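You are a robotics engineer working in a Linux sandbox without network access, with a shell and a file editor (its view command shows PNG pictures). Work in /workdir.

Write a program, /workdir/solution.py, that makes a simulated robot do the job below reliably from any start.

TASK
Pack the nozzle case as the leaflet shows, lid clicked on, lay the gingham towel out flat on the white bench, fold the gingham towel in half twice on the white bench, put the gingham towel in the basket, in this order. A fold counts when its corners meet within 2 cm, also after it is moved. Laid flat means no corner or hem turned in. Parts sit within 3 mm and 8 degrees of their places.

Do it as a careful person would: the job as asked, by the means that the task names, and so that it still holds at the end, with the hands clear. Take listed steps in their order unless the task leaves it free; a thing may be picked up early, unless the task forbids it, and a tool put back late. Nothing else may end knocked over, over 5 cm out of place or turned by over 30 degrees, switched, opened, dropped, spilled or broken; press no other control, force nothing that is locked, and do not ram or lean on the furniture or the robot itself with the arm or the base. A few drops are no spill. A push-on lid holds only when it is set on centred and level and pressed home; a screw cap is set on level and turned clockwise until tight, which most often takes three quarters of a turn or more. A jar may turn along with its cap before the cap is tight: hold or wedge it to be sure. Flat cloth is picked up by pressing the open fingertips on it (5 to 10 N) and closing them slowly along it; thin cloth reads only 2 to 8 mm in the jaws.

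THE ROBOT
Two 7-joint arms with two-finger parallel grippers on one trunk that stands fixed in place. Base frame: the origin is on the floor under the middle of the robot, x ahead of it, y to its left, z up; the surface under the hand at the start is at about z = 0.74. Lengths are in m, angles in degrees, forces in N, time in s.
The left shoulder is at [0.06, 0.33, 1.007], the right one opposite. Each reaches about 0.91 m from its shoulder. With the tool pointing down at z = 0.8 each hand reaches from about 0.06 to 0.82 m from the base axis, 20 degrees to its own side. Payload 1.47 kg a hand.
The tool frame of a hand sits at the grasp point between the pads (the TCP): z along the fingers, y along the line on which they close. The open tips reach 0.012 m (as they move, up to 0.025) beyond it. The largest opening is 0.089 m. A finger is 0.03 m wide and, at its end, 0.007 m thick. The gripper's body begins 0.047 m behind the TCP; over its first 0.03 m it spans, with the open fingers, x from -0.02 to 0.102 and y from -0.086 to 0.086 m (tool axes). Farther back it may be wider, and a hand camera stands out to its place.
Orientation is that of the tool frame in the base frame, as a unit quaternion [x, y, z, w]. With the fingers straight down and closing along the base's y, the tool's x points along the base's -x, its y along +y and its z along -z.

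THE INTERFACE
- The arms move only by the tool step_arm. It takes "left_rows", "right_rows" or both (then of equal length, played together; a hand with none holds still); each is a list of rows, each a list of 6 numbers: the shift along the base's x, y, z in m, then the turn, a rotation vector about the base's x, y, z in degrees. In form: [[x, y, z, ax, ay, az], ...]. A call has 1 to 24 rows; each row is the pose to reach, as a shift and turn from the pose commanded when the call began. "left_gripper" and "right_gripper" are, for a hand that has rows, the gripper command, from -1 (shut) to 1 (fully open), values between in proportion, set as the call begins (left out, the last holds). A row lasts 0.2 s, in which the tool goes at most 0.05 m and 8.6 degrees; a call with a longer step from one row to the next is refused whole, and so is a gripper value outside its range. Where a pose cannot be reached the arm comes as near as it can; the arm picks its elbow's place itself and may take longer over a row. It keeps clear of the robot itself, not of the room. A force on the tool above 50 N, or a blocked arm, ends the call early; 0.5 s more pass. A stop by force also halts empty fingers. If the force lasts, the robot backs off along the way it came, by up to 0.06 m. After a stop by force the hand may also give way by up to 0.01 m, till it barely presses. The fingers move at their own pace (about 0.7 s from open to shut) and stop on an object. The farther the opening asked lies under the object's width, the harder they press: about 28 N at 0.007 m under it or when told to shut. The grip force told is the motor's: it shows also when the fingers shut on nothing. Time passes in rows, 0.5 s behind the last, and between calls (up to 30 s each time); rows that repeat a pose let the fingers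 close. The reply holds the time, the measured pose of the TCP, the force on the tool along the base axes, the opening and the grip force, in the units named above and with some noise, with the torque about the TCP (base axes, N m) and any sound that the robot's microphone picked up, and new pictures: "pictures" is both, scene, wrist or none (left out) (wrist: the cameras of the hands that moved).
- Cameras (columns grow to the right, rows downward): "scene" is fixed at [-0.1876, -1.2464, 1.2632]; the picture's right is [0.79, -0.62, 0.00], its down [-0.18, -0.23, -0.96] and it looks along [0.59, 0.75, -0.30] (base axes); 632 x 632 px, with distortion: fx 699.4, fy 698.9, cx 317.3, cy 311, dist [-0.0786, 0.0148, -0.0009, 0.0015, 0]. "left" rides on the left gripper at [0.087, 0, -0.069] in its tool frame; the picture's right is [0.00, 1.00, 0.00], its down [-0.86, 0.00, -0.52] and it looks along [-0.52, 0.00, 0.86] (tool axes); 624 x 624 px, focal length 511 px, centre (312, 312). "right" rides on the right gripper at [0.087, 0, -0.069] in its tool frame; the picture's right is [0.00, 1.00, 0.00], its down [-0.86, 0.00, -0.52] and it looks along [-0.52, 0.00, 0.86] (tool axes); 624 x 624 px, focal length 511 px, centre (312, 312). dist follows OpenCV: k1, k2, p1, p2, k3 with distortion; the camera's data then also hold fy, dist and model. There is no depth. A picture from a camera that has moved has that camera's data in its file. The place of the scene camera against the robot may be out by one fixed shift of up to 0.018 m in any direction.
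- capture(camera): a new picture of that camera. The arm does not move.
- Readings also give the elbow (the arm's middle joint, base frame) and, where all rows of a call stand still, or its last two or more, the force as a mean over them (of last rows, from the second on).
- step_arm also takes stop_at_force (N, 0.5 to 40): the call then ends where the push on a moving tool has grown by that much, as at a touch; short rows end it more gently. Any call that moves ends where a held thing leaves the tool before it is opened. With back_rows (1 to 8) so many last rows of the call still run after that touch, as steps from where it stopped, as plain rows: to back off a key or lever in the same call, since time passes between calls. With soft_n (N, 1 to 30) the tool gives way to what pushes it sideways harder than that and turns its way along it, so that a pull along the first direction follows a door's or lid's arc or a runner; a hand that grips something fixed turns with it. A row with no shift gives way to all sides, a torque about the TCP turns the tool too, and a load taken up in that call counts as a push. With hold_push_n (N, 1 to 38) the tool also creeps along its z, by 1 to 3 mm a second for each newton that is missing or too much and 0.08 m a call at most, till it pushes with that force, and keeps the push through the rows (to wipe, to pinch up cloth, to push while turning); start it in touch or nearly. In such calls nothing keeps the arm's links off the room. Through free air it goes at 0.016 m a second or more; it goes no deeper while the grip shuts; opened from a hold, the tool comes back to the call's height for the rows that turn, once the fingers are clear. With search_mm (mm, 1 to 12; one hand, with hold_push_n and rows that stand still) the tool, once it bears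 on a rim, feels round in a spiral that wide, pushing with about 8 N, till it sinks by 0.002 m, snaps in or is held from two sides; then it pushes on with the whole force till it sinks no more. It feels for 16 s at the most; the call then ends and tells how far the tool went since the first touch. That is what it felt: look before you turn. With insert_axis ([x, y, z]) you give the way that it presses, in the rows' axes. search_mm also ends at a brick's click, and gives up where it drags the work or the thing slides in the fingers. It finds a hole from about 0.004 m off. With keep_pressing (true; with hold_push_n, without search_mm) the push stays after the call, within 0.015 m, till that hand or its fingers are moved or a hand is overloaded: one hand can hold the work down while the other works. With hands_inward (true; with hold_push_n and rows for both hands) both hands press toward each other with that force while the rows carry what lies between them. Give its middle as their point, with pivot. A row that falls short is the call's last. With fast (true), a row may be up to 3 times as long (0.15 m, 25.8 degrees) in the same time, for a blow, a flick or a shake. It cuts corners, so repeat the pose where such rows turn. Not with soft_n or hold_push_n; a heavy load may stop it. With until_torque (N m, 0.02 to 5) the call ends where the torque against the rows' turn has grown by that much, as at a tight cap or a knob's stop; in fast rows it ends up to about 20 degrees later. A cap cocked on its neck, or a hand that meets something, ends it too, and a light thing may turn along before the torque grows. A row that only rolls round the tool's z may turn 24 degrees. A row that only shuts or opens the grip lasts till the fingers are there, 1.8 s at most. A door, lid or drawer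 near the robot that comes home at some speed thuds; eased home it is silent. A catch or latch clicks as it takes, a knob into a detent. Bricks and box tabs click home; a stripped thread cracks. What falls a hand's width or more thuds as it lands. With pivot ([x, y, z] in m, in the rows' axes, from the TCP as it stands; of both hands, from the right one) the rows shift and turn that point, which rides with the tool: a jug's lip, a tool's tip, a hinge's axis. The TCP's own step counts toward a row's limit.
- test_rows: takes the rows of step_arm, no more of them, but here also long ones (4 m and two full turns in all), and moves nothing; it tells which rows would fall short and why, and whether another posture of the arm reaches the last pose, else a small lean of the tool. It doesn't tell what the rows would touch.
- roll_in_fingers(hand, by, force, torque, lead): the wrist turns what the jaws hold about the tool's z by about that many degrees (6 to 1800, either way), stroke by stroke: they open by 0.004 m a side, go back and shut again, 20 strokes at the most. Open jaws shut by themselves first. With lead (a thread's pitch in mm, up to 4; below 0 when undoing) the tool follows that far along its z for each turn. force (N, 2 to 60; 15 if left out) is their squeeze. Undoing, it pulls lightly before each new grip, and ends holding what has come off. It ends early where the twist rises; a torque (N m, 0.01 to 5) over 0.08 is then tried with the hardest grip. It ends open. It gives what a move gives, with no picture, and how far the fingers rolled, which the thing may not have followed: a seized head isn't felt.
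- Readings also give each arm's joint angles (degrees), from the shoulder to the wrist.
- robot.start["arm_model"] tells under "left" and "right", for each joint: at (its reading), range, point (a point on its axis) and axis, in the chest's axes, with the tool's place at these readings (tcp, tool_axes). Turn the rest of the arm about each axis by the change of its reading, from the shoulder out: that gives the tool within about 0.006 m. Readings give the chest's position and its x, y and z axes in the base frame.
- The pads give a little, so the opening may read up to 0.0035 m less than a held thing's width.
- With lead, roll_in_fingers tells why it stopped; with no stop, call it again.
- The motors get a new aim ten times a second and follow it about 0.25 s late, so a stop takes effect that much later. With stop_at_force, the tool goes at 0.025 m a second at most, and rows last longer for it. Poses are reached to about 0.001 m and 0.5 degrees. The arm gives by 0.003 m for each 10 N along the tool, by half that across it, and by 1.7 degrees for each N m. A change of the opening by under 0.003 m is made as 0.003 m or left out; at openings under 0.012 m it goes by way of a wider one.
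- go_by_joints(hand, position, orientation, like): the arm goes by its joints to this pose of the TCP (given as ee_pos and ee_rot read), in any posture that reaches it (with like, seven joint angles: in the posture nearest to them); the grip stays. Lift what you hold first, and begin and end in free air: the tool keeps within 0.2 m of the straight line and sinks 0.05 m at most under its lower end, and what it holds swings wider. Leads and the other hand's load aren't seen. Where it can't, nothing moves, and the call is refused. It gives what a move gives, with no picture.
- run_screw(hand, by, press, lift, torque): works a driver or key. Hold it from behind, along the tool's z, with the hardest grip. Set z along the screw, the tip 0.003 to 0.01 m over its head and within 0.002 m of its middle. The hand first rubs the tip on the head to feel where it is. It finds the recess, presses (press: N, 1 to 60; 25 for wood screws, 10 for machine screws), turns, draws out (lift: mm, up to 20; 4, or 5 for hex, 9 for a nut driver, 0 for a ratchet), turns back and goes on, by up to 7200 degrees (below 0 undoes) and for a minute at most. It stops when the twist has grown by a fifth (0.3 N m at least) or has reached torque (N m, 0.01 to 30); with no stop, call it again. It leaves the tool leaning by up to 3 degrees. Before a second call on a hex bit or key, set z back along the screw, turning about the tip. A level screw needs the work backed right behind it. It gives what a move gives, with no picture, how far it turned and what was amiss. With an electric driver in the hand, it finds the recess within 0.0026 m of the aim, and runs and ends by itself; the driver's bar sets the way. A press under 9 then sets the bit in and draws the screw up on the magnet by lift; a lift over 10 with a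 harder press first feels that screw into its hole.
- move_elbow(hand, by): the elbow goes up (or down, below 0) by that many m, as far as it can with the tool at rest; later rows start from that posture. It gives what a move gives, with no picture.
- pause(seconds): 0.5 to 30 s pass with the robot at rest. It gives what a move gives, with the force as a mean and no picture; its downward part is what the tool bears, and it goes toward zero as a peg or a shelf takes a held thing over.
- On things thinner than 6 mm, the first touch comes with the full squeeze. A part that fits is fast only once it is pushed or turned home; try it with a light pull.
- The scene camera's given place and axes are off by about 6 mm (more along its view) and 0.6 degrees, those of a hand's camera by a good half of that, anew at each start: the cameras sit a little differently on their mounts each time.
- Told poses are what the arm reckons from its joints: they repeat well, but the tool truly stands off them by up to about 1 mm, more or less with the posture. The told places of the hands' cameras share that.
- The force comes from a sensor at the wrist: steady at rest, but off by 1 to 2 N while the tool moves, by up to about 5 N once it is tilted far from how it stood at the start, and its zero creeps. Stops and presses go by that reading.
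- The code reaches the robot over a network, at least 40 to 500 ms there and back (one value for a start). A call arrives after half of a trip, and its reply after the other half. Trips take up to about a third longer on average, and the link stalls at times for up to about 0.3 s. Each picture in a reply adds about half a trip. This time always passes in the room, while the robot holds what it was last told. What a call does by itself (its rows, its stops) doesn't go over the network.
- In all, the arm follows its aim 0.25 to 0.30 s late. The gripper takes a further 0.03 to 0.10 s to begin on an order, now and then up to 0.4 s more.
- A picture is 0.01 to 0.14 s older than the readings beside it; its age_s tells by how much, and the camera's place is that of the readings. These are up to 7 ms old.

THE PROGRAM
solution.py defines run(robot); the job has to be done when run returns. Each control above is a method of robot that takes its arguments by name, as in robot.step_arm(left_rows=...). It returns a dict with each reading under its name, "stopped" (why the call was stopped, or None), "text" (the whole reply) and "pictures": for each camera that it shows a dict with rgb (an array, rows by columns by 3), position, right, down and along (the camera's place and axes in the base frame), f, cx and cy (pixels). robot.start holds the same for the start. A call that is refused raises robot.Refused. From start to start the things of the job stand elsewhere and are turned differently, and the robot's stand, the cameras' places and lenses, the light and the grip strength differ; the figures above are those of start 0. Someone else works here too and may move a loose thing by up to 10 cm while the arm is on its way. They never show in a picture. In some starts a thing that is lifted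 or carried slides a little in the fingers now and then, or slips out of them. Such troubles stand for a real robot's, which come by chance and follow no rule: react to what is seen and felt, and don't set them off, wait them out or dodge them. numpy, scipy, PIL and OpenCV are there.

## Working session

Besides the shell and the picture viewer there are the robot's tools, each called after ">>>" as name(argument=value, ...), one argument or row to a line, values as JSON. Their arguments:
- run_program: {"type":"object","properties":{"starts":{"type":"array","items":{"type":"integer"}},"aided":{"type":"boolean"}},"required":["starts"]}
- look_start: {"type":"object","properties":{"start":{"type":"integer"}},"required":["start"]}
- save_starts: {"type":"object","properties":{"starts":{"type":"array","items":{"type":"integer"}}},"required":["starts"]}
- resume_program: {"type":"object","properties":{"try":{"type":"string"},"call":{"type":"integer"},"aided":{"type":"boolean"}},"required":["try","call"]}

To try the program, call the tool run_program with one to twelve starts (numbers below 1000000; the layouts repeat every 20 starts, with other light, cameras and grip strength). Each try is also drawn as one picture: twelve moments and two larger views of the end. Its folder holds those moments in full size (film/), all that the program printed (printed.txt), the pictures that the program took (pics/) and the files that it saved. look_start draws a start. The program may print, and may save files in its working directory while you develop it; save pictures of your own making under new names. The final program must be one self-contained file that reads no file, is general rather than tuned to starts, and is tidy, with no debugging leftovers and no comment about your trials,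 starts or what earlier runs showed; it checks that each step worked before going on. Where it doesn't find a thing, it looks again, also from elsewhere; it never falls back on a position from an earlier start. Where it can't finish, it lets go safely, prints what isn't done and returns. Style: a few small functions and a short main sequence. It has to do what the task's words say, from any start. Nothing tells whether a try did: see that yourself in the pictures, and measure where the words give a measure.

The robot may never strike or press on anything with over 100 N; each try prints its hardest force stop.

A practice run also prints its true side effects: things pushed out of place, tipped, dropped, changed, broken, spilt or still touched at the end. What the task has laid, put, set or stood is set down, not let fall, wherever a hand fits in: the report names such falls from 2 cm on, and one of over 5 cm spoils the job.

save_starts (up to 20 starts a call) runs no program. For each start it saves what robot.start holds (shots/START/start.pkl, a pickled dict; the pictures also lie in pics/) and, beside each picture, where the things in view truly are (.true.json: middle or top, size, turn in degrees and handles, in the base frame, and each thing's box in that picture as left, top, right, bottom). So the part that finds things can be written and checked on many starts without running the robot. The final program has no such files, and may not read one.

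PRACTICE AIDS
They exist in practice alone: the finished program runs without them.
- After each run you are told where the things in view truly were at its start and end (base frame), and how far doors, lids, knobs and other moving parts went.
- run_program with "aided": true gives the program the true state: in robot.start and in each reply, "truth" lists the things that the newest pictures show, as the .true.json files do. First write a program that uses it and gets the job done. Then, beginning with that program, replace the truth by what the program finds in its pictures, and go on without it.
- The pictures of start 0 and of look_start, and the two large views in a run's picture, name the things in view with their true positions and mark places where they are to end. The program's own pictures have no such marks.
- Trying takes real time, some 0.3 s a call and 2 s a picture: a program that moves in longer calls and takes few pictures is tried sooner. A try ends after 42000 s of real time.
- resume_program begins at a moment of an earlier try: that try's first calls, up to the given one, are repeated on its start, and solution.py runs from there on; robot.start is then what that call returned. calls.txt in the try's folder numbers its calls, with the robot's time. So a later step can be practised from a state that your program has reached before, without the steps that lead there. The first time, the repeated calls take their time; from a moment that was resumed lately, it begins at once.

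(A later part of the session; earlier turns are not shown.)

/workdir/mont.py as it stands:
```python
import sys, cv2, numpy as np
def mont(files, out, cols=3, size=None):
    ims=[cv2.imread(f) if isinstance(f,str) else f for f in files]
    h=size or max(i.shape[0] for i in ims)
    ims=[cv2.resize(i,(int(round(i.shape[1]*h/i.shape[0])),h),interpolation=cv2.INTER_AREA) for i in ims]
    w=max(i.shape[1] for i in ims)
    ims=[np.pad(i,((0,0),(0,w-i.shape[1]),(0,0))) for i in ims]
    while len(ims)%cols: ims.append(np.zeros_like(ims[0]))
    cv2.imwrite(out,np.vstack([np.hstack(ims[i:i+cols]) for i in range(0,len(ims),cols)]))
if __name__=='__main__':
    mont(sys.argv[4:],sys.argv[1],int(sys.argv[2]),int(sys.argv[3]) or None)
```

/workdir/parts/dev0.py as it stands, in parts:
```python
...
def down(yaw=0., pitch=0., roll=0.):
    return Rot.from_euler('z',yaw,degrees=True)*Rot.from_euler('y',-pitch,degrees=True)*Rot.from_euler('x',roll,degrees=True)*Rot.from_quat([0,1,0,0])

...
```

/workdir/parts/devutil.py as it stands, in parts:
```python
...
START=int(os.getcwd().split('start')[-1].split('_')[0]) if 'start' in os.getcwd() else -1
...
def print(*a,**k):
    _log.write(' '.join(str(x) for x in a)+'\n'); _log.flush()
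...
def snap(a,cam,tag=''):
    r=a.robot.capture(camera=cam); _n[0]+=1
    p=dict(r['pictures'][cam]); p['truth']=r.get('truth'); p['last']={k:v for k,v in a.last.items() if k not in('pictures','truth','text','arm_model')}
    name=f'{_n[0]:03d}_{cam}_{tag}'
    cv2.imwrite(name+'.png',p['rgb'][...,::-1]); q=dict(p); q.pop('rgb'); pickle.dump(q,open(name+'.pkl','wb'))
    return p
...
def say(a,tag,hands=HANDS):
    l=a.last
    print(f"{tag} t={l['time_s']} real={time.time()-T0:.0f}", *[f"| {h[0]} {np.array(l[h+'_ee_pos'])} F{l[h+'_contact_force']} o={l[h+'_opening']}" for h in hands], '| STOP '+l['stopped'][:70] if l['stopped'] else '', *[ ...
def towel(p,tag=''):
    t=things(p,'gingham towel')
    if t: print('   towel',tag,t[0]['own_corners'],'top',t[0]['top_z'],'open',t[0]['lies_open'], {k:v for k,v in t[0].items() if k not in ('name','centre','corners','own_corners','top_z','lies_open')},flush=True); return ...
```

```bash
cd /workdir && cat > parts/motion.py <<'E'
import numpy as np
import cv2
from scipy.spatial.transform import Rotation

BENCH = 0.74
MAX_OPEN = 0.089
HANDS = ("left", "right")
SHOULDER = {"left": np.array([0.06, 0.33, 1.007]), "right": np.array([0.06, -0.33, 1.007])}


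def unit(angle):
    return np.array([np.cos(np.radians(angle)), np.sin(np.radians(angle))])


def heading(v):
    return np.degrees(np.arctan2(v[1], v[0]))


def wrap(angle, period=360.0, about=0.0):
    return about + (angle - about + period / 2) % period - period / 2


def pose(xy, z, yaw=180.0, pitch=0.0, roll=0.0):
    """Tool pose; the camera faces towards yaw, and a pitch of -31 makes it look straight down."""
    return np.array([xy[0], xy[1], z, yaw, pitch, roll], float)


def rotation(p):
    return Rotation.from_euler("ZYX", [p[3], -p[4], p[5]], degrees=True) * Rotation.from_quat([0, 1, 0, 0])


def tip_reach(opening):
    """How far the fingertips stand beyond the TCP at this opening."""
    return np.sqrt(0.055 ** 2 - (opening / 2 - 0.009) ** 2) - 0.030


def leaned(hand, p):
    """The pose with the tool leaned outwards as far as the arm needs to reach it."""
    out = heading(p[:2] - SHOULDER[hand][:2])
    for lean in range(0, 50, 2):
        q = p + np.r_[0, 0, 0, 0, lean * unit(out - p[3])]
        along = rotation(q).apply([0, 0, 1])
        back = q[:3] - 0.247 * along - SHOULDER[hand]
        if np.hypot(back @ along, np.linalg.norm(np.cross(back, along)) - 0.076) < 0.63:
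            break
    return q


class Arms:
    """Absolute poses on top of the robot's relative rows."""

    def __init__(self, robot):
        self.robot, self.last = robot, robot.start
        self.aim = {}
        for hand in HANDS:
            wrist = self.last[hand + "_joint angles"][6]
            self.aim[hand] = pose((0, 0), 0, 180 - wrist if hand == "right" else 180 + wrist)
            self.aim[hand] = self.measured(hand)

    def measured(self, hand):
        turn = Rotation.from_quat(self.last[hand + "_ee_rot"]) * Rotation.from_quat([0, 1, 0, 0]).inv()
        yaw, pitch, roll = turn.as_euler("ZYX", degrees=True)
        return np.r_[self.last[hand + "_ee_pos"], wrap(yaw, about=self.aim[hand][3]), -pitch, roll]

    def opening(self, hand):
        return self.last[hand + "_opening"]

    def force(self, hand):
        return np.array(self.last[hand + "_contact_force"])

    def play(self, rows, width=None, **options):
        """Plays equally long lists of poses; returns why it stopped early, if it did."""
        for first in range(0, len(next(iter(rows.values()))), 24):
            call = dict(options)
            for hand, poses in rows.items():
                aim, part = self.aim[hand], poses[first:first + 24]
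                call[hand + "_rows"] = [
                    np.r_[p[:3] - aim[:3], (rotation(p) * rotation(aim).inv()).as_rotvec(degrees=True)].tolist()
                    for p in part]
                self.aim[hand] = part[-1].copy()
                if width is not None:
                    call[hand + "_gripper"] = float(np.clip(2 * width / MAX_OPEN - 1, -1, 1))
            self.last = self.robot.step_arm(**call)
            stop = self.last["stopped"]
            off = max(np.abs((self.measured(hand) - self.aim[hand]) / np.repeat([0.012, 5], 3)).max() for hand in rows)
            if stop or off > 1 or "hold_push_n" in options:
                self.aim.update({hand: self.measured(hand) for hand in rows})
            if stop or (off > 1 and "hold_push_n" not in options):
                return stop or "fell short"

    def move(self, paths, step=0.048, rest=0, **options):
        """Moves one or both hands in straight lines through a pose or a list of poses."""
        ways = {hand: [self.aim[hand]] + [leaned(hand, p) for p in np.atleast_2d(path)] for hand, path in paths.items()}
        rows = {hand: [] for hand in ways}
        for leg in range(1, len(next(iter(ways.values())))):
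            spans = [way[leg] - way[leg - 1] for way in ways.values()]
            count = max(max(np.linalg.norm(s[:3]) / step, np.linalg.norm(s[3:]) / 7.5) for s in spans)
            for hand, way in ways.items():
                rows[hand] += list(np.linspace(way[leg - 1], way[leg], max(int(np.ceil(count)), 1) + 1)[1:])
        return self.play({hand: r + r[-1:] * rest for hand, r in rows.items()}, **options)

    def shift(self, hands, by, **options):
        return self.move({hand: self.aim[hand] + np.r_[by, 0, 0, 0] for hand in hands}, **options)

    def hold(self, hands, rows=1, **options):
        return self.play({hand: [self.aim[hand]] * rows for hand in hands}, **options)
E
cat > exp6.py <<'E'
exec(open('/workdir/parts/motion.py').read()); exec(open('/workdir/parts/devutil.py').read())
LAY=pickle.load(open('/workdir/layouts.pkl','rb'))[START%20]
L=('left',)
class Abort(Exception): pass
def mv(a,paths,**k):
    r=a.move(paths,**k)
    if r and 'changed by' not in r: say(a,'ABORT '+r[:60]); raise Abort()
def pinch(a,spots,width,push=6,need=0.0008,slow=False,inward=None):
    H=tuple(spots)
    mv(a,{h:[pose(p,0.83,y)] for h,(p,y) in spots.items()},width=width)
    for k in range(3):
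        mv(a,{h:pose(spots[h][0]+(k*0.006*inward[h] if inward else 0),0.769,spots[h][1]) for h in H})
        a.hold(H,rows=3,hold_push_n=push)
        if slow:
            for w in np.arange(width-0.012,0.012,-0.012): a.hold(H,rows=1,hold_push_n=push,width=w)
        a.hold(H,rows=4,hold_push_n=push,width=0); say(a,'shut')
        H=tuple(h for h in H if a.opening(h)<need)
        if not H or k==2: return not H
        a.hold(H,width=width); width+=0.01; a.shift(H,(0,0,0.025)); a.hold(H,width=width)
def rel(a,C,hands=HANDS):
    if C is None: return
    for h in hands:
        d=C-np.array(a.last[h+'_ee_pos']); i=np.argmin(np.linalg.norm(d,axis=1)); print('      ',h,'nearest corner',i,d[i])
def body(a):
    v=START%100; front=LAY['front']; yc=(LAY['tray']+LAY['basket'])/2
    def top(tag):
        mv(a,{'left':pose((front+0.06,yc),1.196,180,-31),'right':pose((front+0.12,yc-0.33),0.92,180)},rest=1,width=0.089); say(a,'top'); p=snap(a,'left',tag); return towel(p,tag)
    def spread(inset,press):
        Y={h:wrap(a.aim[h][3],about=180) for h in HANDS}
        def both(x,z,w): return {'left':pose((x,yc+w/2),z,Y['left']),'right':pose((x,yc-w/2),z,Y['right'])}
        x=front+0.30; w=np.linalg.norm(a.aim['left'][:2]-a.aim['right'][:2])
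        mv(a,{h:[a.aim[h]+[0,0,0.05,0,0,0],both(x,1.10,w-0.02)[h]] for h in HANDS}); say(a,'up')
        mv(a,both(x,1.10,0.47),step=0.01,stop_at_force=1.5); say(a,'taut'); rel(a,towel(snap(a,'scene','taut')))
        w=a.aim['left'][1]-a.aim['right'][1]-0.006
        xs=front+0.40
        mv(a,both(xs,1.085,w),step=0.025,rest=2)
        path=[both(xs-0.08,1.03,w),both(front+0.075+inset,0.80,w),both(front+0.03+inset,0.772,w)]
        mv(a,{h:[q[h] for q in path] for h in HANDS},step=0.045); say(a,'laid')
        if press:
            mv(a,both(front+0.03+inset,0.767,w)); a.hold(HANDS,rows=2,hold_push_n=3); a.hold(HANDS,rows=3,hold_push_n=3,width=0.035); say(a,'opened')
            if press==2:
                a.move({h:a.aim[h]+[0,0.015*s,0,0,0,0] for h,s in (('left',1),('right',-1))},step=0.005,hold_push_n=3); say(a,'smoothed')
        else: a.hold(HANDS,width=0.035)
        a.shift(HANDS,(0,0,0.06))
    C=top('start')
    pinch(a,{'left':(C[3,:2]+[0.004,-0.004],180),'right':(C[2,:2]+[0.008,0.008],180)},0.04)
    spread(0.02,v%3)
    C=top('flat1')
    along,across,width,yl=[(0.012,0.012,0.04,180),(0.012,0.012,0.04,90),(0.014,0.014,0.05,135),(0.018,0.010,0.05,180)][v%4]
    def spots(cl,cr,yl):
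        e=(cl-cr)/np.linalg.norm(cl-cr); n=np.array([e[1],-e[0]]); t=heading(e)-90
        return {'left':(cl-e*along+n*across,yl+t),'right':(cr+e*along+n*across,360-yl+t)},{'left':n-e,'right':n+e}
    S,I=spots(C[3,:2],C[2,:2],yl)
    if not pinch(a,S,width,inward=I): raise Abort()
    spread(across,v%3)
    C=top('flat2')
    # fold 1 by the crease
    ml=(C[0,:2]+C[3,:2])/2; mr=(C[1,:2]+C[2,:2])/2; e=(ml-mr)/np.linalg.norm(ml-mr); t=heading(e)-90
    ins=[0.02,0.035][v%2]
    if not pinch(a,{'left':(ml-e*ins,90+t),'right':(mr+e*ins,270+t)},0.045,inward={'left':-e,'right':e}): raise Abort()
    w=np.linalg.norm(ml-mr)-2*ins+0.005
    def both(x,z): return {'left':pose((x,yc+w/2),z,90),'right':pose((x,yc-w/2),z,270)}
    x=(ml[0]+mr[0])/2
    mv(a,{h:[a.aim[h]+[0,0,0.02,0,0,0],both(x,0.90)[h],both(front+0.29,0.94)[h]] for h in HANDS},step=0.035,rest=2); say(a,'hang1'); towel(snap(a,'scene','hang1'))
    path=[both(front+0.22,0.89),both(front+0.11,0.79),both(front+0.07,0.771)]
    mv(a,{h:[q[h] for q in path] for h in HANDS},step=0.04); say(a,'laid1'); towel(snap(a,'scene','laid1'))
    a.hold(HANDS,width=0.025); a.shift(HANDS,(0,0,0.06))
    C=top('fold1')
    Lc=(C[0,:2]+C[3,:2])/2; Rc=(C[1,:2]+C[2,:2])/2; e=(Lc-Rc)/np.linalg.norm(Lc-Rc); n=np.array([e[1],-e[0]]); y=heading(e)+90
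    back,w2,push,slow=[(0.075,0.06,8,False),(0.06,0.06,6,True),(0.045,0.05,10,False)][v//4%3]
    p=(Lc+Rc)/2-n*back
    pinch(a,{'left':(p,y)},w2,push=push,slow=slow,need=0.0036)
    mv(a,{'left':[a.aim['left']+[0,0,0.02,0,0,0],pose(p,0.97,y),pose(p-e*0.11,1.02,y)]},step=0.035,rest=2); say(a,'hang2'); towel(snap(a,'scene','hang2'))
    mv(a,{'left':[pose(p-e*0.04,0.97,y),pose(p+e*0.14,0.795,y),pose(p+e*0.18,0.774,y)]},step=0.04); say(a,'laid2'); towel(snap(a,'scene','laid2'))
    a.hold(L,width=0.03); a.shift(L,(0,0,0.06))
    C=top('fold2')
    p=p+e*0.17
    pinch(a,{'left':(p,y)},0.05,need=0.0036,inward={'left':-e})
    mv(a,{'left':[pose(p,0.79,y),pose(p-e*0.09,0.92,y),pose(p-e*0.1,1.06,y)]},step=0.035); say(a,'lifted'); towel(snap(a,'scene','lifted'))
    B=LAY['B']; b=np.array(B.get('top',B.get('centre'))[:2]); u=unit(B['yaw']+90); y=B['yaw']+180
    mv(a,{'left':[pose(b+u*0.13,1.06,y),pose(b+u*0.135,1.005,y)]},step=0.03,rest=2)
    mv(a,{'left':[pose(b+u*0.09,0.965,y),pose(b-u*0.08,0.81,y),pose(b-u*0.105,0.785,y)]},step=0.04); say(a,'inbasket'); towel(snap(a,'scene','in'))
    a.hold(L,width=0.03); a.shift(L,(0,0,0.08))
    mv(a,{'left':pose(b-[0.1,0],1.05,180,-31)},width=0.089,rest=1); towel(snap(a,'left','end'),'end')
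def run(robot):
    a=Arms(robot)
    try: body(a)
    except Abort: pass
    say(a,'end')
E
cp exp6.py solution.py
```

```text
(no output)
```

>>> run_program(
  starts=[200,201,202,203,204,205,206,207,208,209,210,211],
  aided=true,
)

```text
start 200: the program ran to its end; ended at 143 s after 72 calls; force stops 0; side effects: none; picture: runs/007_start200/film.png
truly, at the start (base frame, m): nozzle case middle [0.501, -0.333, 0.76], turned -76.0 degrees; large piping nozzle middle [0.403, -0.291, 0.764], turned -76.0 degrees; large piping nozzle middle [0.35, -0.348, 0.764], turned -76.0 degrees; large piping nozzle middle [0.424, -0.374, 0.764], turned -76.0 degrees; large piping nozzle middle [0.371, -0.431, 0.764], turned -76.0 degrees; small piping nozzle middle [0.34, -0.306, 0.759], turned -76.0 degrees; small piping nozzle middle [0.413, -0.332, 0.759], turned -76.0 degrees; small piping nozzle middle [0.361, -0.39, 0.759], turned -76.0 degrees; small piping nozzle middle [0.434, -0.416, 0.759], turned -76.0 degrees; nozzle case lid middle [0.584, -0.312, 0.769], turned -76.0 degrees; gingham towel middle [0.454, 0.023, 0.762], its own corners [[0.441, 0.047, 0.741], [0.523, -0.1, 0.745], [0.374, -0.082, 0.741], [0.417, 0.193, 0.761]], 21% lying open; white bench top [0.596, 0.045, 0.74], turned -90.0 degrees; basket top [0.435, 0.471, 0.745], turned -93.0 degrees; draining tray middle [0.462, -0.342, 0.744], turned -76.0 degrees; nozzle leaflet middle [0.783, 0.086, 0.873], turned -85.0 degrees
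truly, at the end (base frame, m): nozzle case middle [0.501, -0.333, 0.76], turned -76.0 degrees; large piping nozzle middle [0.403, -0.291, 0.764], turned -76.0 degrees; large piping nozzle middle [0.35, -0.348, 0.764], turned -76.0 degrees; large piping nozzle middle [0.424, -0.374, 0.764], turned -76.0 degrees; large piping nozzle middle [0.371, -0.431, 0.764], turned -76.0 degrees; small piping nozzle middle [0.34, -0.306, 0.759], turned -76.0 degrees; small piping nozzle middle [0.413, -0.332, 0.759], turned -76.0 degrees; small piping nozzle middle [0.361, -0.39, 0.759], turned -76.0 degrees; small piping nozzle middle [0.434, -0.416, 0.759], turned -76.0 degrees; nozzle case lid middle [0.584, -0.312, 0.769], turned -76.0 degrees; gingham towel middle [0.45, 0.459, 0.757], its own corners [[0.442, 0.406, 0.746], [0.516, 0.372, 0.767], [0.473, 0.371, 0.785], [0.552, 0.513, 0.759]], 27% lying open; white bench top [0.596, 0.045, 0.74], turned -90.0 degrees; basket top [0.435, 0.471, 0.745], turned -93.0 degrees; draining tray middle [0.462, -0.342, 0.744], turned -76.0 degrees; basket middle [0.435, 0.471, 0.762], turned -93.0 degrees

start 201: the program ran to its end; ended at 134 s after 76 calls; force stops 0; side effects: none; picture: runs/007_start201/film.png
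truly, at the start (base frame, m): nozzle case middle [0.554, -0.339, 0.76], turned -91.0 degrees; large piping nozzle middle [0.471, -0.272, 0.764], turned -91.0 degrees; large piping nozzle middle [0.405, -0.314, 0.764], turned -91.0 degrees; large piping nozzle middle [0.469, -0.358, 0.764], turned -91.0 degrees; large piping nozzle middle [0.402, -0.4, 0.764], turned -91.0 degrees; small piping nozzle middle [0.406, -0.271, 0.759], turned -91.0 degrees; small piping nozzle middle [0.47, -0.315, 0.759], turned -91.0 degrees; small piping nozzle middle [0.404, -0.357, 0.759], turned -91.0 degrees; small piping nozzle middle [0.467, -0.401, 0.759], turned -91.0 degrees; nozzle case lid middle [0.639, -0.341, 0.769], turned -91.0 degrees; gingham towel middle [0.504, 0.023, 0.762], its own corners [[0.491, 0.047, 0.741], [0.573, -0.1, 0.745], [0.424, -0.082, 0.741], [0.467, 0.193, 0.761]], 21% lying open; white bench top [0.646, 0.045, 0.74], turned -90.0 degrees; basket top [0.504, 0.457, 0.745], turned -90.0 degrees; draining tray middle [0.514, -0.338, 0.744], turned -91.0 degrees; basket middle [0.504, 0.457, 0.762], turned -90.0 degrees; nozzle leaflet middle [0.842, 0.038, 0.873], turned -80.0 degrees
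truly, at the end (base frame, m): nozzle case middle [0.554, -0.339, 0.76], turned -91.0 degrees; large piping nozzle middle [0.471, -0.272, 0.764], turned -91.0 degrees; large piping nozzle middle [0.405, -0.314, 0.764], turned -91.0 degrees; large piping nozzle middle [0.469, -0.358, 0.764], turned -91.0 degrees; large piping nozzle middle [0.402, -0.4, 0.764], turned -91.0 degrees; small piping nozzle middle [0.406, -0.271, 0.759], turned -91.0 degrees; small piping nozzle middle [0.47, -0.315, 0.759], turned -91.0 degrees; small piping nozzle middle [0.404, -0.357, 0.759], turned -91.0 degrees; small piping nozzle middle [0.467, -0.401, 0.759], turned -91.0 degrees; nozzle case lid middle [0.639, -0.341, 0.769], turned -91.0 degrees; gingham towel middle [0.496, 0.473, 0.761], its own corners [[0.584, 0.438, 0.754], [0.56, 0.435, 0.759], [0.581, 0.51, 0.746], [0.627, 0.505, 0.746]], 23% lying open; basket top [0.504, 0.457, 0.745], turned -90.0 degrees; draining tray middle [0.514, -0.338, 0.744], turned -91.0 degrees; basket middle [0.504, 0.457, 0.762], turned -90.0 degrees

start 202: the program ran to its end; ended at 146 s after 72 calls; force stops 0; side effects: none; picture: runs/007_start202/film.png
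truly, at the start (base frame, m): nozzle case middle [0.554, -0.355, 0.76], turned -86.0 degrees; large piping nozzle middle [0.465, -0.297, 0.764], turned -86.0 degrees; large piping nozzle middle [0.403, -0.344, 0.764], turned -86.0 degrees; large piping nozzle middle [0.471, -0.382, 0.764], turned -86.0 degrees; large piping nozzle middle [0.409, -0.43, 0.764], turned -86.0 degrees; small piping nozzle middle [0.4, -0.301, 0.759], turned -86.0 degrees; small piping nozzle middle [0.468, -0.34, 0.759], turned -86.0 degrees; small piping nozzle middle [0.406, -0.387, 0.759], turned -86.0 degrees; small piping nozzle middle [0.474, -0.425, 0.759], turned -86.0 degrees; nozzle case lid middle [0.639, -0.349, 0.769], turned -86.0 degrees; gingham towel middle [0.504, 0.023, 0.762], its own corners [[0.491, 0.047, 0.741], [0.573, -0.1, 0.745], [0.424, -0.082, 0.741], [0.467, 0.193, 0.761]], 21% lying open; white bench top [0.646, 0.045, 0.74], turned -90.0 degrees; draining tray middle [0.515, -0.358, 0.744], turned -86.0 degrees; basket middle [0.489, 0.397, 0.762], turned -79.0 degrees; nozzle leaflet middle [0.851, 0.082, 0.873], turned -89.0 degrees
truly, at the end (base frame, m): nozzle case middle [0.554, -0.355, 0.76], turned -86.0 degrees; large piping nozzle middle [0.465, -0.297, 0.764], turned -86.0 degrees; large piping nozzle middle [0.403, -0.344, 0.764], turned -86.0 degrees; large piping nozzle middle [0.471, -0.382, 0.764], turned -86.0 degrees; large piping nozzle middle [0.409, -0.43, 0.764], turned -86.0 degrees; small piping nozzle middle [0.4, -0.301, 0.759], turned -86.0 degrees; small piping nozzle middle [0.468, -0.34, 0.759], turned -86.0 degrees; small piping nozzle middle [0.406, -0.387, 0.759], turned -86.0 degrees; small piping nozzle middle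 [0.474, -0.425, 0.759], turned -86.0 degrees; nozzle case lid middle [0.639, -0.349, 0.769], turned -86.0 degrees; gingham towel middle [0.453, 0.398, 0.754], its own corners [[0.589, 0.378, 0.751], [0.587, 0.366, 0.752], [0.593, 0.438, 0.746], [0.557, 0.374, 0.748]], 27% lying open; basket top [0.489, 0.397, 0.745], turned -79.0 degrees; draining tray middle [0.515, -0.358, 0.744], turned -86.0 degrees; basket middle [0.489, 0.397, 0.762], turned -79.0 degrees

start 203: the program ran to its end; ended at 132 s after 72 calls; force stops 0; side effects: none; picture: runs/007_start203/film.png
truly, at the start (base frame, m): nozzle case middle [0.501, -0.38, 0.76], turned -90.0 degrees; large piping nozzle middle [0.416, -0.316, 0.764], turned -90.0 degrees; large piping nozzle middle [0.351, -0.359, 0.764], turned -90.0 degrees; large piping nozzle middle [0.416, -0.402, 0.764], turned -90.0 degrees; large piping nozzle middle [0.351, -0.445, 0.764], turned -90.0 degrees; small piping nozzle middle [0.351, -0.316, 0.759], turned -90.0 degrees; small piping nozzle middle [0.416, -0.359, 0.759], turned -90.0 degrees; small piping nozzle middle [0.351, -0.402, 0.759], turned -90.0 degrees; small piping nozzle middle [0.416, -0.445, 0.759], turned -90.0 degrees; nozzle case lid middle [0.586, -0.38, 0.769], turned -90.0 degrees; gingham towel middle [0.454, -0.027, 0.762], its own corners [[0.441, -0.003, 0.741], [0.523, -0.15, 0.745], [0.374, -0.132, 0.741], [0.417, 0.143, 0.761]], 21% lying open; white bench top [0.596, -0.005, 0.74], turned -90.0 degrees; draining tray middle [0.461, -0.38, 0.744], turned -90.0 degrees; nozzle leaflet middle [0.792, 0.028, 0.873], turned -95.0 degrees
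truly, at the end (base frame, m): nozzle case middle [0.501, -0.38, 0.76], turned -90.0 degrees; large piping nozzle middle [0.416, -0.316, 0.764], turned -90.0 degrees; large piping nozzle middle [0.351, -0.359, 0.764], turned -90.0 degrees; large piping nozzle middle [0.416, -0.402, 0.764], turned -90.0 degrees; large piping nozzle middle [0.351, -0.445, 0.764], turned -90.0 degrees; small piping nozzle middle [0.351, -0.316, 0.759], turned -90.0 degrees; small piping nozzle middle [0.416, -0.359, 0.759], turned -90.0 degrees; small piping nozzle middle [0.351, -0.402, 0.759], turned -90.0 degrees; small piping nozzle middle [0.416, -0.445, 0.759], turned -90.0 degrees; nozzle case lid middle [0.586, -0.38, 0.769], turned -90.0 degrees; gingham towel middle [0.432, 0.437, 0.759], its own corners [[0.555, 0.347, 0.746], [0.469, 0.392, 0.746], [0.513, 0.526, 0.758], [0.57, 0.515, 0.76]], 27% lying open; white bench top [0.596, -0.005, 0.74], turned -90.0 degrees; basket top [0.452, 0.423, 0.745], turned -82.0 degrees; draining tray middle [0.461, -0.38, 0.744], turned -90.0 degrees; basket middle [0.452, 0.423, 0.762], turned -82.0 degrees

start 204: the program ran to its end; ended at 139 s after 74 calls; force stops 0; side effects: none; picture: runs/007_start204/film.png
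truly, at the start (base frame, m): nozzle case middle [0.503, -0.43, 0.76], turned -88.0 degrees; large piping nozzle middle [0.416, -0.369, 0.764], turned -88.0 degrees; large piping nozzle middle [0.353, -0.414, 0.764], turned -88.0 degrees; large piping nozzle middle [0.419, -0.455, 0.764], turned -88.0 degrees; large piping nozzle middle [0.356, -0.5, 0.764], turned -88.0 degrees; small piping nozzle middle [0.351, -0.371, 0.759], turned -88.0 degrees; small piping nozzle middle [0.418, -0.412, 0.759], turned -88.0 degrees; small piping nozzle middle [0.354, -0.457, 0.759], turned -88.0 degrees; small piping nozzle middle [0.421, -0.498, 0.759], turned -88.0 degrees; nozzle case lid middle [0.588, -0.427, 0.769], turned -88.0 degrees; gingham towel middle [0.454, -0.077, 0.762], its own corners [[0.441, -0.053, 0.741], [0.523, -0.2, 0.745], [0.374, -0.182, 0.741], [0.417, 0.093, 0.761]], 21% lying open; white bench top [0.596, -0.055, 0.74], turned -90.0 degrees; draining tray middle [0.463, -0.432, 0.744], turned -88.0 degrees; nozzle leaflet middle [0.756, -0.03, 0.873], turned -81.0 degrees; basket middle [0.484, 0.351, 0.762], turned -87.0 degrees
truly, at the end (base frame, m): nozzle case middle [0.503, -0.43, 0.76], turned -88.0 degrees; large piping nozzle middle [0.416, -0.369, 0.764], turned -88.0 degrees; large piping nozzle middle [0.353, -0.414, 0.764], turned -88.0 degrees; large piping nozzle middle [0.419, -0.455, 0.764], turned -88.0 degrees; large piping nozzle middle [0.356, -0.5, 0.764], turned -88.0 degrees; small piping nozzle middle [0.351, -0.371, 0.759], turned -88.0 degrees; small piping nozzle middle [0.418, -0.412, 0.759], turned -88.0 degrees; small piping nozzle middle [0.354, -0.457, 0.759], turned -88.0 degrees; small piping nozzle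 middle [0.421, -0.498, 0.759], turned -88.0 degrees; nozzle case lid middle [0.588, -0.427, 0.769], turned -88.0 degrees; gingham towel middle [0.504, 0.368, 0.756], its own corners [[0.601, 0.322, 0.754], [0.563, 0.282, 0.756], [0.566, 0.332, 0.749], [0.618, 0.404, 0.746]], 29% lying open; white bench top [0.596, -0.055, 0.74], turned -90.0 degrees; basket top [0.484, 0.351, 0.745], turned -87.0 degrees; draining tray middle [0.463, -0.432, 0.744], turned -88.0 degrees; basket middle [0.484, 0.351, 0.762], turned -87.0 degrees

start 205: the program ran to its end; ended at 136 s after 75 calls; force stops 0; side effects: none; picture: runs/007_start205/film.png
truly, at the start (base frame, m): nozzle case middle [0.551, -0.38, 0.76], turned -90.0 degrees; large piping nozzle middle [0.466, -0.316, 0.764], turned -90.0 degrees; large piping nozzle middle [0.401, -0.359, 0.764], turned -90.0 degrees; large piping nozzle middle [0.466, -0.402, 0.764], turned -90.0 degrees; large piping nozzle middle [0.401, -0.445, 0.764], turned -90.0 degrees; small piping nozzle middle [0.401, -0.316, 0.759], turned -90.0 degrees; small piping nozzle middle [0.466, -0.359, 0.759], turned -90.0 degrees; small piping nozzle middle [0.401, -0.402, 0.759], turned -90.0 degrees; small piping nozzle middle [0.466, -0.445, 0.759], turned -90.0 degrees; nozzle case lid middle [0.636, -0.38, 0.769], turned -90.0 degrees; gingham towel middle [0.504, -0.027, 0.762], its own corners [[0.491, -0.003, 0.741], [0.573, -0.15, 0.745], [0.424, -0.132, 0.741], [0.467, 0.143, 0.761]], 21% lying open; white bench top [0.646, -0.005, 0.74], turned -90.0 degrees; basket top [0.498, 0.419, 0.745], turned -88.0 degrees; draining tray middle [0.511, -0.38, 0.744], turned -90.0 degrees; nozzle leaflet middle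 [0.816, -0.026, 0.873], turned -82.0 degrees; basket middle [0.498, 0.419, 0.762], turned -88.0 degrees
truly, at the end (base frame, m): nozzle case middle [0.551, -0.38, 0.76], turned -90.0 degrees; large piping nozzle middle [0.466, -0.316, 0.764], turned -90.0 degrees; large piping nozzle middle [0.401, -0.359, 0.764], turned -90.0 degrees; large piping nozzle middle [0.466, -0.402, 0.764], turned -90.0 degrees; large piping nozzle middle [0.401, -0.445, 0.764], turned -90.0 degrees; small piping nozzle middle [0.401, -0.316, 0.759], turned -90.0 degrees; small piping nozzle middle [0.466, -0.359, 0.759], turned -90.0 degrees; small piping nozzle middle [0.401, -0.402, 0.759], turned -90.0 degrees; small piping nozzle middle [0.466, -0.445, 0.759], turned -90.0 degrees; nozzle case lid middle [0.636, -0.38, 0.769], turned -90.0 degrees; gingham towel middle [0.316, 0.414, 0.73], its own corners [[0.378, 0.328, 0.762], [0.375, 0.353, 0.773], [0.383, 0.365, 0.75], [0.389, 0.371, 0.775]], 13% lying open; white bench top [0.646, -0.005, 0.74], turned -90.0 degrees; draining tray middle [0.511, -0.38, 0.744], turned -90.0 degrees; basket middle [0.498, 0.419, 0.762], turned -88.0 degrees

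start 206: the program ran to its end; ended at 152 s after 70 calls; force stops 0; side effects: none; picture: runs/007_start206/film.png
truly, at the start (base frame, m): nozzle case middle [0.503, -0.208, 0.76], turned -94.0 degrees; large piping nozzle middle [0.423, -0.138, 0.764], turned -94.0 degrees; large piping nozzle middle [0.355, -0.177, 0.764], turned -94.0 degrees; large piping nozzle middle [0.417, -0.224, 0.764], turned -94.0 degrees; large piping nozzle middle [0.35, -0.263, 0.764], turned -94.0 degrees; small piping nozzle middle [0.358, -0.134, 0.759], turned -94.0 degrees; small piping nozzle middle [0.42, -0.181, 0.759], turned -94.0 degrees; small piping nozzle middle [0.352, -0.22, 0.759], turned -94.0 degrees; small piping nozzle middle [0.415, -0.267, 0.759], turned -94.0 degrees; nozzle case lid middle [0.588, -0.213, 0.769], turned -94.0 degrees; gingham towel middle [0.454, 0.123, 0.762], its own corners [[0.441, 0.147, 0.741], [0.523, 0.0, 0.745], [0.374, 0.018, 0.741], [0.417, 0.293, 0.761]], 21% lying open; white bench top [0.596, 0.145, 0.74], turned -90.0 degrees; basket top [0.476, 0.564, 0.745], turned -90.0 degrees; draining tray middle [0.464, -0.205, 0.744], turned -94.0 degrees; nozzle leaflet middle [0.773, 0.165, 0.873], turned -100.0 degrees; basket middle [0.476, 0.564, 0.762], turned -90.0 degrees
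truly, at the end (base frame, m): nozzle case middle [0.503, -0.208, 0.76], turned -94.0 degrees; large piping nozzle middle [0.423, -0.138, 0.764], turned -94.0 degrees; large piping nozzle middle [0.355, -0.177, 0.764], turned -94.0 degrees; large piping nozzle middle [0.417, -0.224, 0.764], turned -94.0 degrees; large piping nozzle middle [0.35, -0.263, 0.764], turned -94.0 degrees; small piping nozzle middle [0.358, -0.134, 0.759], turned -94.0 degrees; small piping nozzle middle [0.42, -0.181, 0.759], turned -94.0 degrees; small piping nozzle middle [0.352, -0.22, 0.759], turned -94.0 degrees; small piping nozzle middle [0.415, -0.267, 0.759], turned -94.0 degrees; nozzle case lid middle [0.588, -0.213, 0.769], turned -94.0 degrees; gingham towel middle [0.489, 0.577, 0.763], its own corners [[0.571, 0.505, 0.757], [0.535, 0.524, 0.755], [0.567, 0.644, 0.747], [0.577, 0.615, 0.75]], 23% lying open; white bench top [0.596, 0.145, 0.74], turned -90.0 degrees; basket top [0.476, 0.564, 0.745], turned -90.0 degrees; draining tray middle [0.464, -0.205, 0.744], turned -94.0 degrees; basket middle [0.476, 0.564, 0.762], turned -90.0 degrees

start 207: the program ran to its end; ended at 141 s after 74 calls; force stops 0; side effects: none; picture: runs/007_start207/film.png
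truly, at the start (base frame, m): nozzle case middle [0.501, -0.234, 0.76], turned -92.0 degrees; large piping nozzle middle [0.418, -0.167, 0.764], turned -92.0 degrees; large piping nozzle middle [0.352, -0.208, 0.764], turned -92.0 degrees; large piping nozzle middle [0.415, -0.253, 0.764], turned -92.0 degrees; large piping nozzle middle [0.349, -0.294, 0.764], turned -92.0 degrees; small piping nozzle middle [0.353, -0.165, 0.759], turned -92.0 degrees; small piping nozzle middle [0.417, -0.21, 0.759], turned -92.0 degrees; small piping nozzle middle [0.35, -0.251, 0.759], turned -92.0 degrees; small piping nozzle middle [0.414, -0.296, 0.759], turned -92.0 degrees; nozzle case lid middle [0.586, -0.237, 0.769], turned -92.0 degrees; gingham towel middle [0.454, 0.123, 0.762], its own corners [[0.441, 0.147, 0.741], [0.523, 0.0, 0.745], [0.374, 0.018, 0.741], [0.417, 0.293, 0.761]], 21% lying open; white bench top [0.596, 0.145, 0.74], turned -90.0 degrees; draining tray middle [0.461, -0.233, 0.744], turned -92.0 degrees; nozzle leaflet middle [0.778, 0.161, 0.873], turned -90.0 degrees
truly, at the end (base frame, m): nozzle case middle [0.501, -0.234, 0.76], turned -92.0 degrees; large piping nozzle middle [0.418, -0.167, 0.764], turned -92.0 degrees; large piping nozzle middle [0.352, -0.208, 0.764], turned -92.0 degrees; large piping nozzle middle [0.415, -0.253, 0.764], turned -92.0 degrees; large piping nozzle middle [0.349, -0.294, 0.764], turned -92.0 degrees; small piping nozzle middle [0.353, -0.165, 0.759], turned -92.0 degrees; small piping nozzle middle [0.417, -0.21, 0.759], turned -92.0 degrees; small piping nozzle middle [0.35, -0.251, 0.759], turned -92.0 degrees; small piping nozzle middle [0.414, -0.296, 0.759], turned -92.0 degrees; nozzle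 case lid middle [0.586, -0.237, 0.769], turned -92.0 degrees; gingham towel middle [0.444, 0.507, 0.756], its own corners [[0.562, 0.449, 0.77], [0.477, 0.424, 0.761], [0.543, 0.473, 0.759], [0.518, 0.433, 0.753]], 24% lying open; white bench top [0.596, 0.145, 0.74], turned -90.0 degrees; basket top [0.471, 0.506, 0.745], turned -98.0 degrees; draining tray middle [0.461, -0.233, 0.744], turned -92.0 degrees; basket middle [0.471, 0.506, 0.762], turned -98.0 degrees

start 208: the program ran to its end; ended at 129 s after 72 calls; force stops 0; side effects: none; picture: runs/007_start208/film.png
truly, at the start (base frame, m): nozzle case middle [0.501, -0.28, 0.76], turned -90.0 degrees; large piping nozzle middle [0.416, -0.216, 0.764], turned -90.0 degrees; large piping nozzle middle [0.351, -0.259, 0.764], turned -90.0 degrees; large piping nozzle middle [0.416, -0.302, 0.764], turned -90.0 degrees; large piping nozzle middle [0.351, -0.345, 0.764], turned -90.0 degrees; small piping nozzle middle [0.351, -0.216, 0.759], turned -90.0 degrees; small piping nozzle middle [0.416, -0.259, 0.759], turned -90.0 degrees; small piping nozzle middle [0.351, -0.302, 0.759], turned -90.0 degrees; small piping nozzle middle [0.416, -0.345, 0.759], turned -90.0 degrees; nozzle case lid middle [0.586, -0.28, 0.769], turned -90.0 degrees; gingham towel middle [0.454, 0.073, 0.762], its own corners [[0.441, 0.097, 0.741], [0.523, -0.05, 0.745], [0.374, -0.032, 0.741], [0.417, 0.243, 0.761]], 21% lying open; white bench top [0.596, 0.095, 0.74], turned -90.0 degrees; basket top [0.427, 0.479, 0.745], turned -92.0 degrees; draining tray middle [0.461, -0.28, 0.744], turned -90.0 degrees; nozzle leaflet middle [0.785, 0.098, 0.873], turned -98.0 degrees; basket middle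 [0.427, 0.479, 0.762], turned -92.0 degrees
truly, at the end (base frame, m): nozzle case middle [0.501, -0.28, 0.76], turned -90.0 degrees; large piping nozzle middle [0.416, -0.216, 0.764], turned -90.0 degrees; large piping nozzle middle [0.351, -0.259, 0.764], turned -90.0 degrees; large piping nozzle middle [0.416, -0.302, 0.764], turned -90.0 degrees; large piping nozzle middle [0.351, -0.345, 0.764], turned -90.0 degrees; small piping nozzle middle [0.351, -0.216, 0.759], turned -90.0 degrees; small piping nozzle middle [0.416, -0.259, 0.759], turned -90.0 degrees; small piping nozzle middle [0.351, -0.302, 0.759], turned -90.0 degrees; small piping nozzle middle [0.416, -0.345, 0.759], turned -90.0 degrees; nozzle case lid middle [0.586, -0.28, 0.769], turned -90.0 degrees; gingham towel middle [0.436, 0.486, 0.76], its own corners [[0.469, 0.366, 0.765], [0.477, 0.415, 0.746], [0.562, 0.563, 0.751], [0.518, 0.507, 0.746]], 27% lying open; white bench top [0.596, 0.095, 0.74], turned -90.0 degrees; basket top [0.427, 0.479, 0.745], turned -92.0 degrees; draining tray middle [0.461, -0.28, 0.744], turned -90.0 degrees; basket middle [0.427, 0.479, 0.762], turned -92.0 degrees

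start 209: the program ran to its end; ended at 135 s after 66 calls; force stops 0; side effects: none; picture: runs/007_start209/film.png
truly, at the start (base frame, m): nozzle case middle [0.552, -0.367, 0.76], turned -88.0 degrees; large piping nozzle middle [0.465, -0.306, 0.764], turned -88.0 degrees; large piping nozzle middle [0.402, -0.352, 0.764], turned -88.0 degrees; large piping nozzle middle [0.468, -0.392, 0.764], turned -88.0 degrees; large piping nozzle middle [0.405, -0.438, 0.764], turned -88.0 degrees; small piping nozzle middle [0.4, -0.309, 0.759], turned -88.0 degrees; small piping nozzle middle [0.466, -0.349, 0.759], turned -88.0 degrees; small piping nozzle middle [0.403, -0.395, 0.759], turned -88.0 degrees; small piping nozzle middle [0.47, -0.435, 0.759], turned -88.0 degrees; nozzle case lid middle [0.637, -0.364, 0.769], turned -88.0 degrees; gingham towel middle [0.504, -0.027, 0.762], its own corners [[0.491, -0.002, 0.741], [0.573, -0.15, 0.745], [0.424, -0.132, 0.741], [0.467, 0.143, 0.761]], 21% lying open; white bench top [0.646, -0.005, 0.74], turned -90.0 degrees; draining tray middle [0.512, -0.369, 0.744], turned -88.0 degrees; nozzle leaflet middle [0.817, 0.025, 0.873], turned -92.0 degrees
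truly, at the end (base frame, m): nozzle case middle [0.552, -0.367, 0.76], turned -88.0 degrees; large piping nozzle middle [0.465, -0.306, 0.764], turned -88.0 degrees; large piping nozzle middle [0.402, -0.352, 0.764], turned -88.0 degrees; large piping nozzle middle [0.468, -0.392, 0.764], turned -88.0 degrees; large piping nozzle middle [0.405, -0.438, 0.764], turned -88.0 degrees; small piping nozzle middle [0.4, -0.309, 0.759], turned -88.0 degrees; small piping nozzle middle [0.466, -0.349, 0.759], turned -88.0 degrees; small piping nozzle middle [0.403, -0.395, 0.759], turned -88.0 degrees; small piping nozzle middle [0.47, -0.435, 0.759], turned -88.0 degrees; nozzle case lid middle [0.637, -0.364, 0.769], turned -88.0 degrees; gingham towel middle [0.5, 0.407, 0.751], its own corners [[0.61, 0.308, 0.749], [0.583, 0.34, 0.746], [0.614, 0.329, 0.751], [0.623, 0.34, 0.755]], 27% lying open; white bench top [0.646, -0.005, 0.74], turned -90.0 degrees; basket top [0.512, 0.389, 0.745], turned -90.0 degrees; draining tray middle [0.512, -0.369, 0.744], turned -88.0 degrees; basket middle [0.512, 0.389, 0.762], turned -90.0 degrees

start 210: the program ran to its end; ended at 158 s after 76 calls; force stops 0; side effects: none; picture: runs/007_start210/film.png
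truly, at the start (base frame, m): nozzle case middle [0.554, -0.278, 0.76], turned -92.0 degrees; large piping nozzle middle [0.472, -0.21, 0.764], turned -92.0 degrees; large piping nozzle middle [0.405, -0.25, 0.764], turned -92.0 degrees; large piping nozzle middle [0.468, -0.296, 0.764], turned -92.0 degrees; large piping nozzle middle [0.401, -0.336, 0.764], turned -92.0 degrees; small piping nozzle middle [0.407, -0.207, 0.759], turned -92.0 degrees; small piping nozzle middle [0.47, -0.253, 0.759], turned -92.0 degrees; small piping nozzle middle [0.403, -0.293, 0.759], turned -92.0 degrees; small piping nozzle middle [0.466, -0.339, 0.759], turned -92.0 degrees; nozzle case lid middle [0.639, -0.281, 0.769], turned -92.0 degrees; gingham towel middle [0.504, 0.073, 0.762], its own corners [[0.491, 0.097, 0.741], [0.573, -0.05, 0.745], [0.424, -0.032, 0.741], [0.467, 0.243, 0.761]], 21% lying open; white bench top [0.646, 0.095, 0.74], turned -90.0 degrees; draining tray middle [0.514, -0.276, 0.744], turned -92.0 degrees; basket middle [0.479, 0.448, 0.762], turned -85.0 degrees; nozzle leaflet middle [0.805, 0.079, 0.873], turned -83.0 degrees
truly, at the end (base frame, m): nozzle case middle [0.554, -0.278, 0.76], turned -92.0 degrees; large piping nozzle middle [0.472, -0.21, 0.764], turned -92.0 degrees; large piping nozzle middle [0.405, -0.25, 0.764], turned -92.0 degrees; large piping nozzle middle [0.468, -0.296, 0.764], turned -92.0 degrees; large piping nozzle middle [0.401, -0.336, 0.764], turned -92.0 degrees; small piping nozzle middle [0.407, -0.207, 0.759], turned -92.0 degrees; small piping nozzle middle [0.47, -0.253, 0.759], turned -92.0 degrees; small piping nozzle middle [0.403, -0.293, 0.759], turned -92.0 degrees; small piping nozzle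 middle [0.466, -0.339, 0.759], turned -92.0 degrees; nozzle case lid middle [0.639, -0.281, 0.769], turned -92.0 degrees; gingham towel middle [0.471, 0.464, 0.76], its own corners [[0.563, 0.42, 0.766], [0.487, 0.404, 0.746], [0.562, 0.524, 0.757], [0.61, 0.458, 0.765]], 25% lying open; basket top [0.479, 0.448, 0.745], turned -85.0 degrees; draining tray middle [0.514, -0.276, 0.744], turned -92.0 degrees; basket middle [0.479, 0.448, 0.762], turned -85.0 degrees

start 211: the program ran to its end; ended at 139 s after 72 calls; force stops 0; side effects: none; picture: runs/007_start211/film.png
truly, at the start (base frame, m): nozzle case middle [0.501, -0.28, 0.76], turned -90.0 degrees; large piping nozzle middle [0.416, -0.216, 0.764], turned -90.0 degrees; large piping nozzle middle [0.351, -0.259, 0.764], turned -90.0 degrees; large piping nozzle middle [0.416, -0.302, 0.764], turned -90.0 degrees; large piping nozzle middle [0.351, -0.345, 0.764], turned -90.0 degrees; small piping nozzle middle [0.351, -0.216, 0.759], turned -90.0 degrees; small piping nozzle middle [0.416, -0.259, 0.759], turned -90.0 degrees; small piping nozzle middle [0.351, -0.302, 0.759], turned -90.0 degrees; small piping nozzle middle [0.416, -0.345, 0.759], turned -90.0 degrees; nozzle case lid middle [0.586, -0.28, 0.769], turned -90.0 degrees; gingham towel middle [0.454, 0.073, 0.762], its own corners [[0.441, 0.097, 0.741], [0.523, -0.05, 0.745], [0.374, -0.032, 0.741], [0.417, 0.243, 0.761]], 21% lying open; white bench top [0.596, 0.095, 0.74], turned -90.0 degrees; basket top [0.441, 0.454, 0.745], turned -99.0 degrees; draining tray middle [0.461, -0.28, 0.744], turned -90.0 degrees
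truly, at the end (base frame, m): nozzle case middle [0.501, -0.28, 0.76], turned -90.0 degrees; large piping nozzle middle [0.416, -0.216, 0.764], turned -90.0 degrees; large piping nozzle middle [0.351, -0.259, 0.764], turned -90.0 degrees; large piping nozzle middle [0.416, -0.302, 0.764], turned -90.0 degrees; large piping nozzle middle [0.351, -0.345, 0.764], turned -90.0 degrees; small piping nozzle middle [0.351, -0.216, 0.759], turned -90.0 degrees; small piping nozzle middle [0.416, -0.259, 0.759], turned -90.0 degrees; small piping nozzle middle [0.351, -0.302, 0.759], turned -90.0 degrees; small piping nozzle middle [0.416, -0.345, 0.759], turned -90.0 degrees; nozzle case lid middle [0.586, -0.28, 0.769], turned -90.0 degrees; gingham towel middle [0.472, 0.413, 0.763], its own corners [[0.509, 0.339, 0.807], [0.498, 0.381, 0.783], [0.504, 0.324, 0.797], [0.447, 0.34, 0.763]], 20% lying open; white bench top [0.596, 0.095, 0.74], turned -90.0 degrees; basket top [0.441, 0.454, 0.745], turned -99.0 degrees; draining tray middle [0.461, -0.28, 0.744], turned -90.0 degrees; basket middle [0.441, 0.454, 0.762], turned -99.0 degrees
```

```bash
cd /workdir && cat > sumlog.py <<'E'
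import sys,re,ast,numpy as np
for d in sys.argv[1:]:
    out=[]
    for l in open(d+'/log.txt'):
        m=re.match(r'\s+towel (\S*) (\[\[.*\]\]) top (\S+) open (\S+)',l)
        if m and m[1] and m[1]!='start':
            C=np.array(ast.literal_eval(m[2]))*1000; e=[np.linalg.norm(C[i]-C[(i+1)%4]) for i in range(4)]
            if m[1].startswith('flat'): out.append(f"{m[1]}[{' '.join('%.0f'%x for x in e)}]o{m[4]}z{(float(m[3])-.74)*1000:.0f}")
            elif m[1].startswith('fold1'): out.append(f"{m[1]}{(C[0]-C[3])[:2].round().astype(int).tolist()}{(C[1]-C[2])[:2].round().astype(int).tolist()}")
            else: out.append(f"{m[1]}:max{max(np.linalg.norm(p-q) for p in C for q in C):.0f}")
        elif l.startswith('shut'): out.append('s'+'/'.join('%.1f'%(float(x)*1000) for x in re.findall(r'o=(\S+)',l) if float(x)<0.085))
        elif 'STOP' in l and 'changed by' not in l: out.append(l.split()[0]+':'+l.split('STOP stopped in')[-1][:48].strip())
        elif l.startswith('taut'):
            y=re.findall(r'[lr] \[\s*\S+\s+(\S+)',l); out.append('taut%.0f'%((float(y[0])-float(y[1]))*1000))
    print(d[-8:],' '.join(out))
E
python3 sumlog.py runs/007_start2*; python3 - <<'E'
import cv2,glob
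from mont import mont
ims=[]
for s in (200,201,202,203,206,209):
    for t in ('flat1','flat2','fold1','fold2','end'):
        ims.append(cv2.imread(glob.glob(f'runs/007_start{s}/*_left_{t}.png')[0])[30:470,20:604])
mont(ims,'v/a.png',5,290)
E
```

```text
start200 s2.8/2.4 taut334 flat1[431 306 350 262]o0.81z31 s2.4/0.0 s2.4/3.6 taut329 flat2[390 275 322 284]o0.82z41 s2.4/2.4 fold1[-9, 24][13, 9] s10.4 fold2:max85 s5.6 end:max165
start201 s3.2/2.5 taut336 flat1[420 258 390 308]o0.92z23 s2.5/2.5 taut392 flat2[441 281 435 312]o0.96z21 s2.5/2.5 fold1[2, 20][33, 12] s11.2 fold2:max135 s3.2 s8.6 end:max98
start202 s2.7/1.7 taut335 flat1[471 287 374 306]o0.94z21 s1.7/2.7 taut355 flat2[381 273 427 301]o0.94z16 s2.7/2.4 fold1[-7, 43][10, 69] s3.7 fold2:max106 s9.2 end:max73
start203 s3.6/2.4 taut334 flat1[460 293 390 308]o0.93z25 s0.0/2.7 s3.9/3.3 taut334 flat2[449 287 347 270]o0.85z32 s4.8/2.7 fold1[51, -34][25, 2] s11.1 fold2:max146 s3.6 end:max184
start204 s3.0/2.2 taut334 flat1[420 257 386 280]o0.88z26 s3.7/4.1 taut348 flat2[422 261 411 274]o0.93z22 s4.1/1.9 fold1[-27, 48][73, 31] s3.7 fold2:max77 s10.0 end:max134
start205 s3.1/2.4 taut336 flat1[427 257 404 306]o0.93z22 s2.4/2.4 taut394 flat2[459 293 453 296]o0.97z16 s2.4/3.1 fold1[4, 19][31, 28] s3.6 fold2:max54 s13.7 ABORT:row 2 (left hand): the arm was blocked (forearm end:row 2 (left hand): the arm was blocked (forearm
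start206 s2.3/2.3 taut338 flat1[430 254 423 302]o0.94z26 s2.3/9.2 taut420 flat2[439 286 448 275]o0.95z16 s2.9/2.3 fold1[50, 43][81, 20] s3.6 fold2:max67 s10.8 end:max139
start207 s3.2/2.6 taut336 flat1[370 256 406 278]o0.85z32 s3.5/3.5 taut364 flat2[363 249 377 285]o0.87z29 s2.6/2.6 fold1[5, 30][25, 44] s3.8 fold2:max116 s10.2 end:max89
start208 s3.1/2.4 taut334 flat1[472 310 397 306]o0.94z24 s2.9/3.6 taut365 flat2[472 306 428 296]o0.98z15 s2.9/2.9 fold1[-23, 31][3, 16] s11.3 fold2:max203 s4.1 end:max218
start209 s3.2/2.4 taut334 flat1[424 257 431 301]o0.93z23 s2.4/2.4 taut434 flat2[473 307 450 306]o0.97z23 s2.4/2.4 fold1[4, 3][-2, 2] s6.8 fold2:max37 s3.6 end:max42
start210 s2.3/2.3 taut338 flat1[422 255 395 307]o0.93z24 s2.1/6.1 taut392 flat2[470 309 423 309]o0.96z15 s2.3/2.7 fold1[11, 27][0, 4] s11.1 fold2:max170 s2.7 s9.7 end:max142
start211 s3.2/1.6 taut327 flat1[456 261 379 304]o0.93z22 s9.6/3.2 taut341 flat2[419 261 350 294]o0.91z27 s2.4/2.0 fold1[-21, -11][-94, -12] s6.8 fold2:max88 s10.4 end:max76
```

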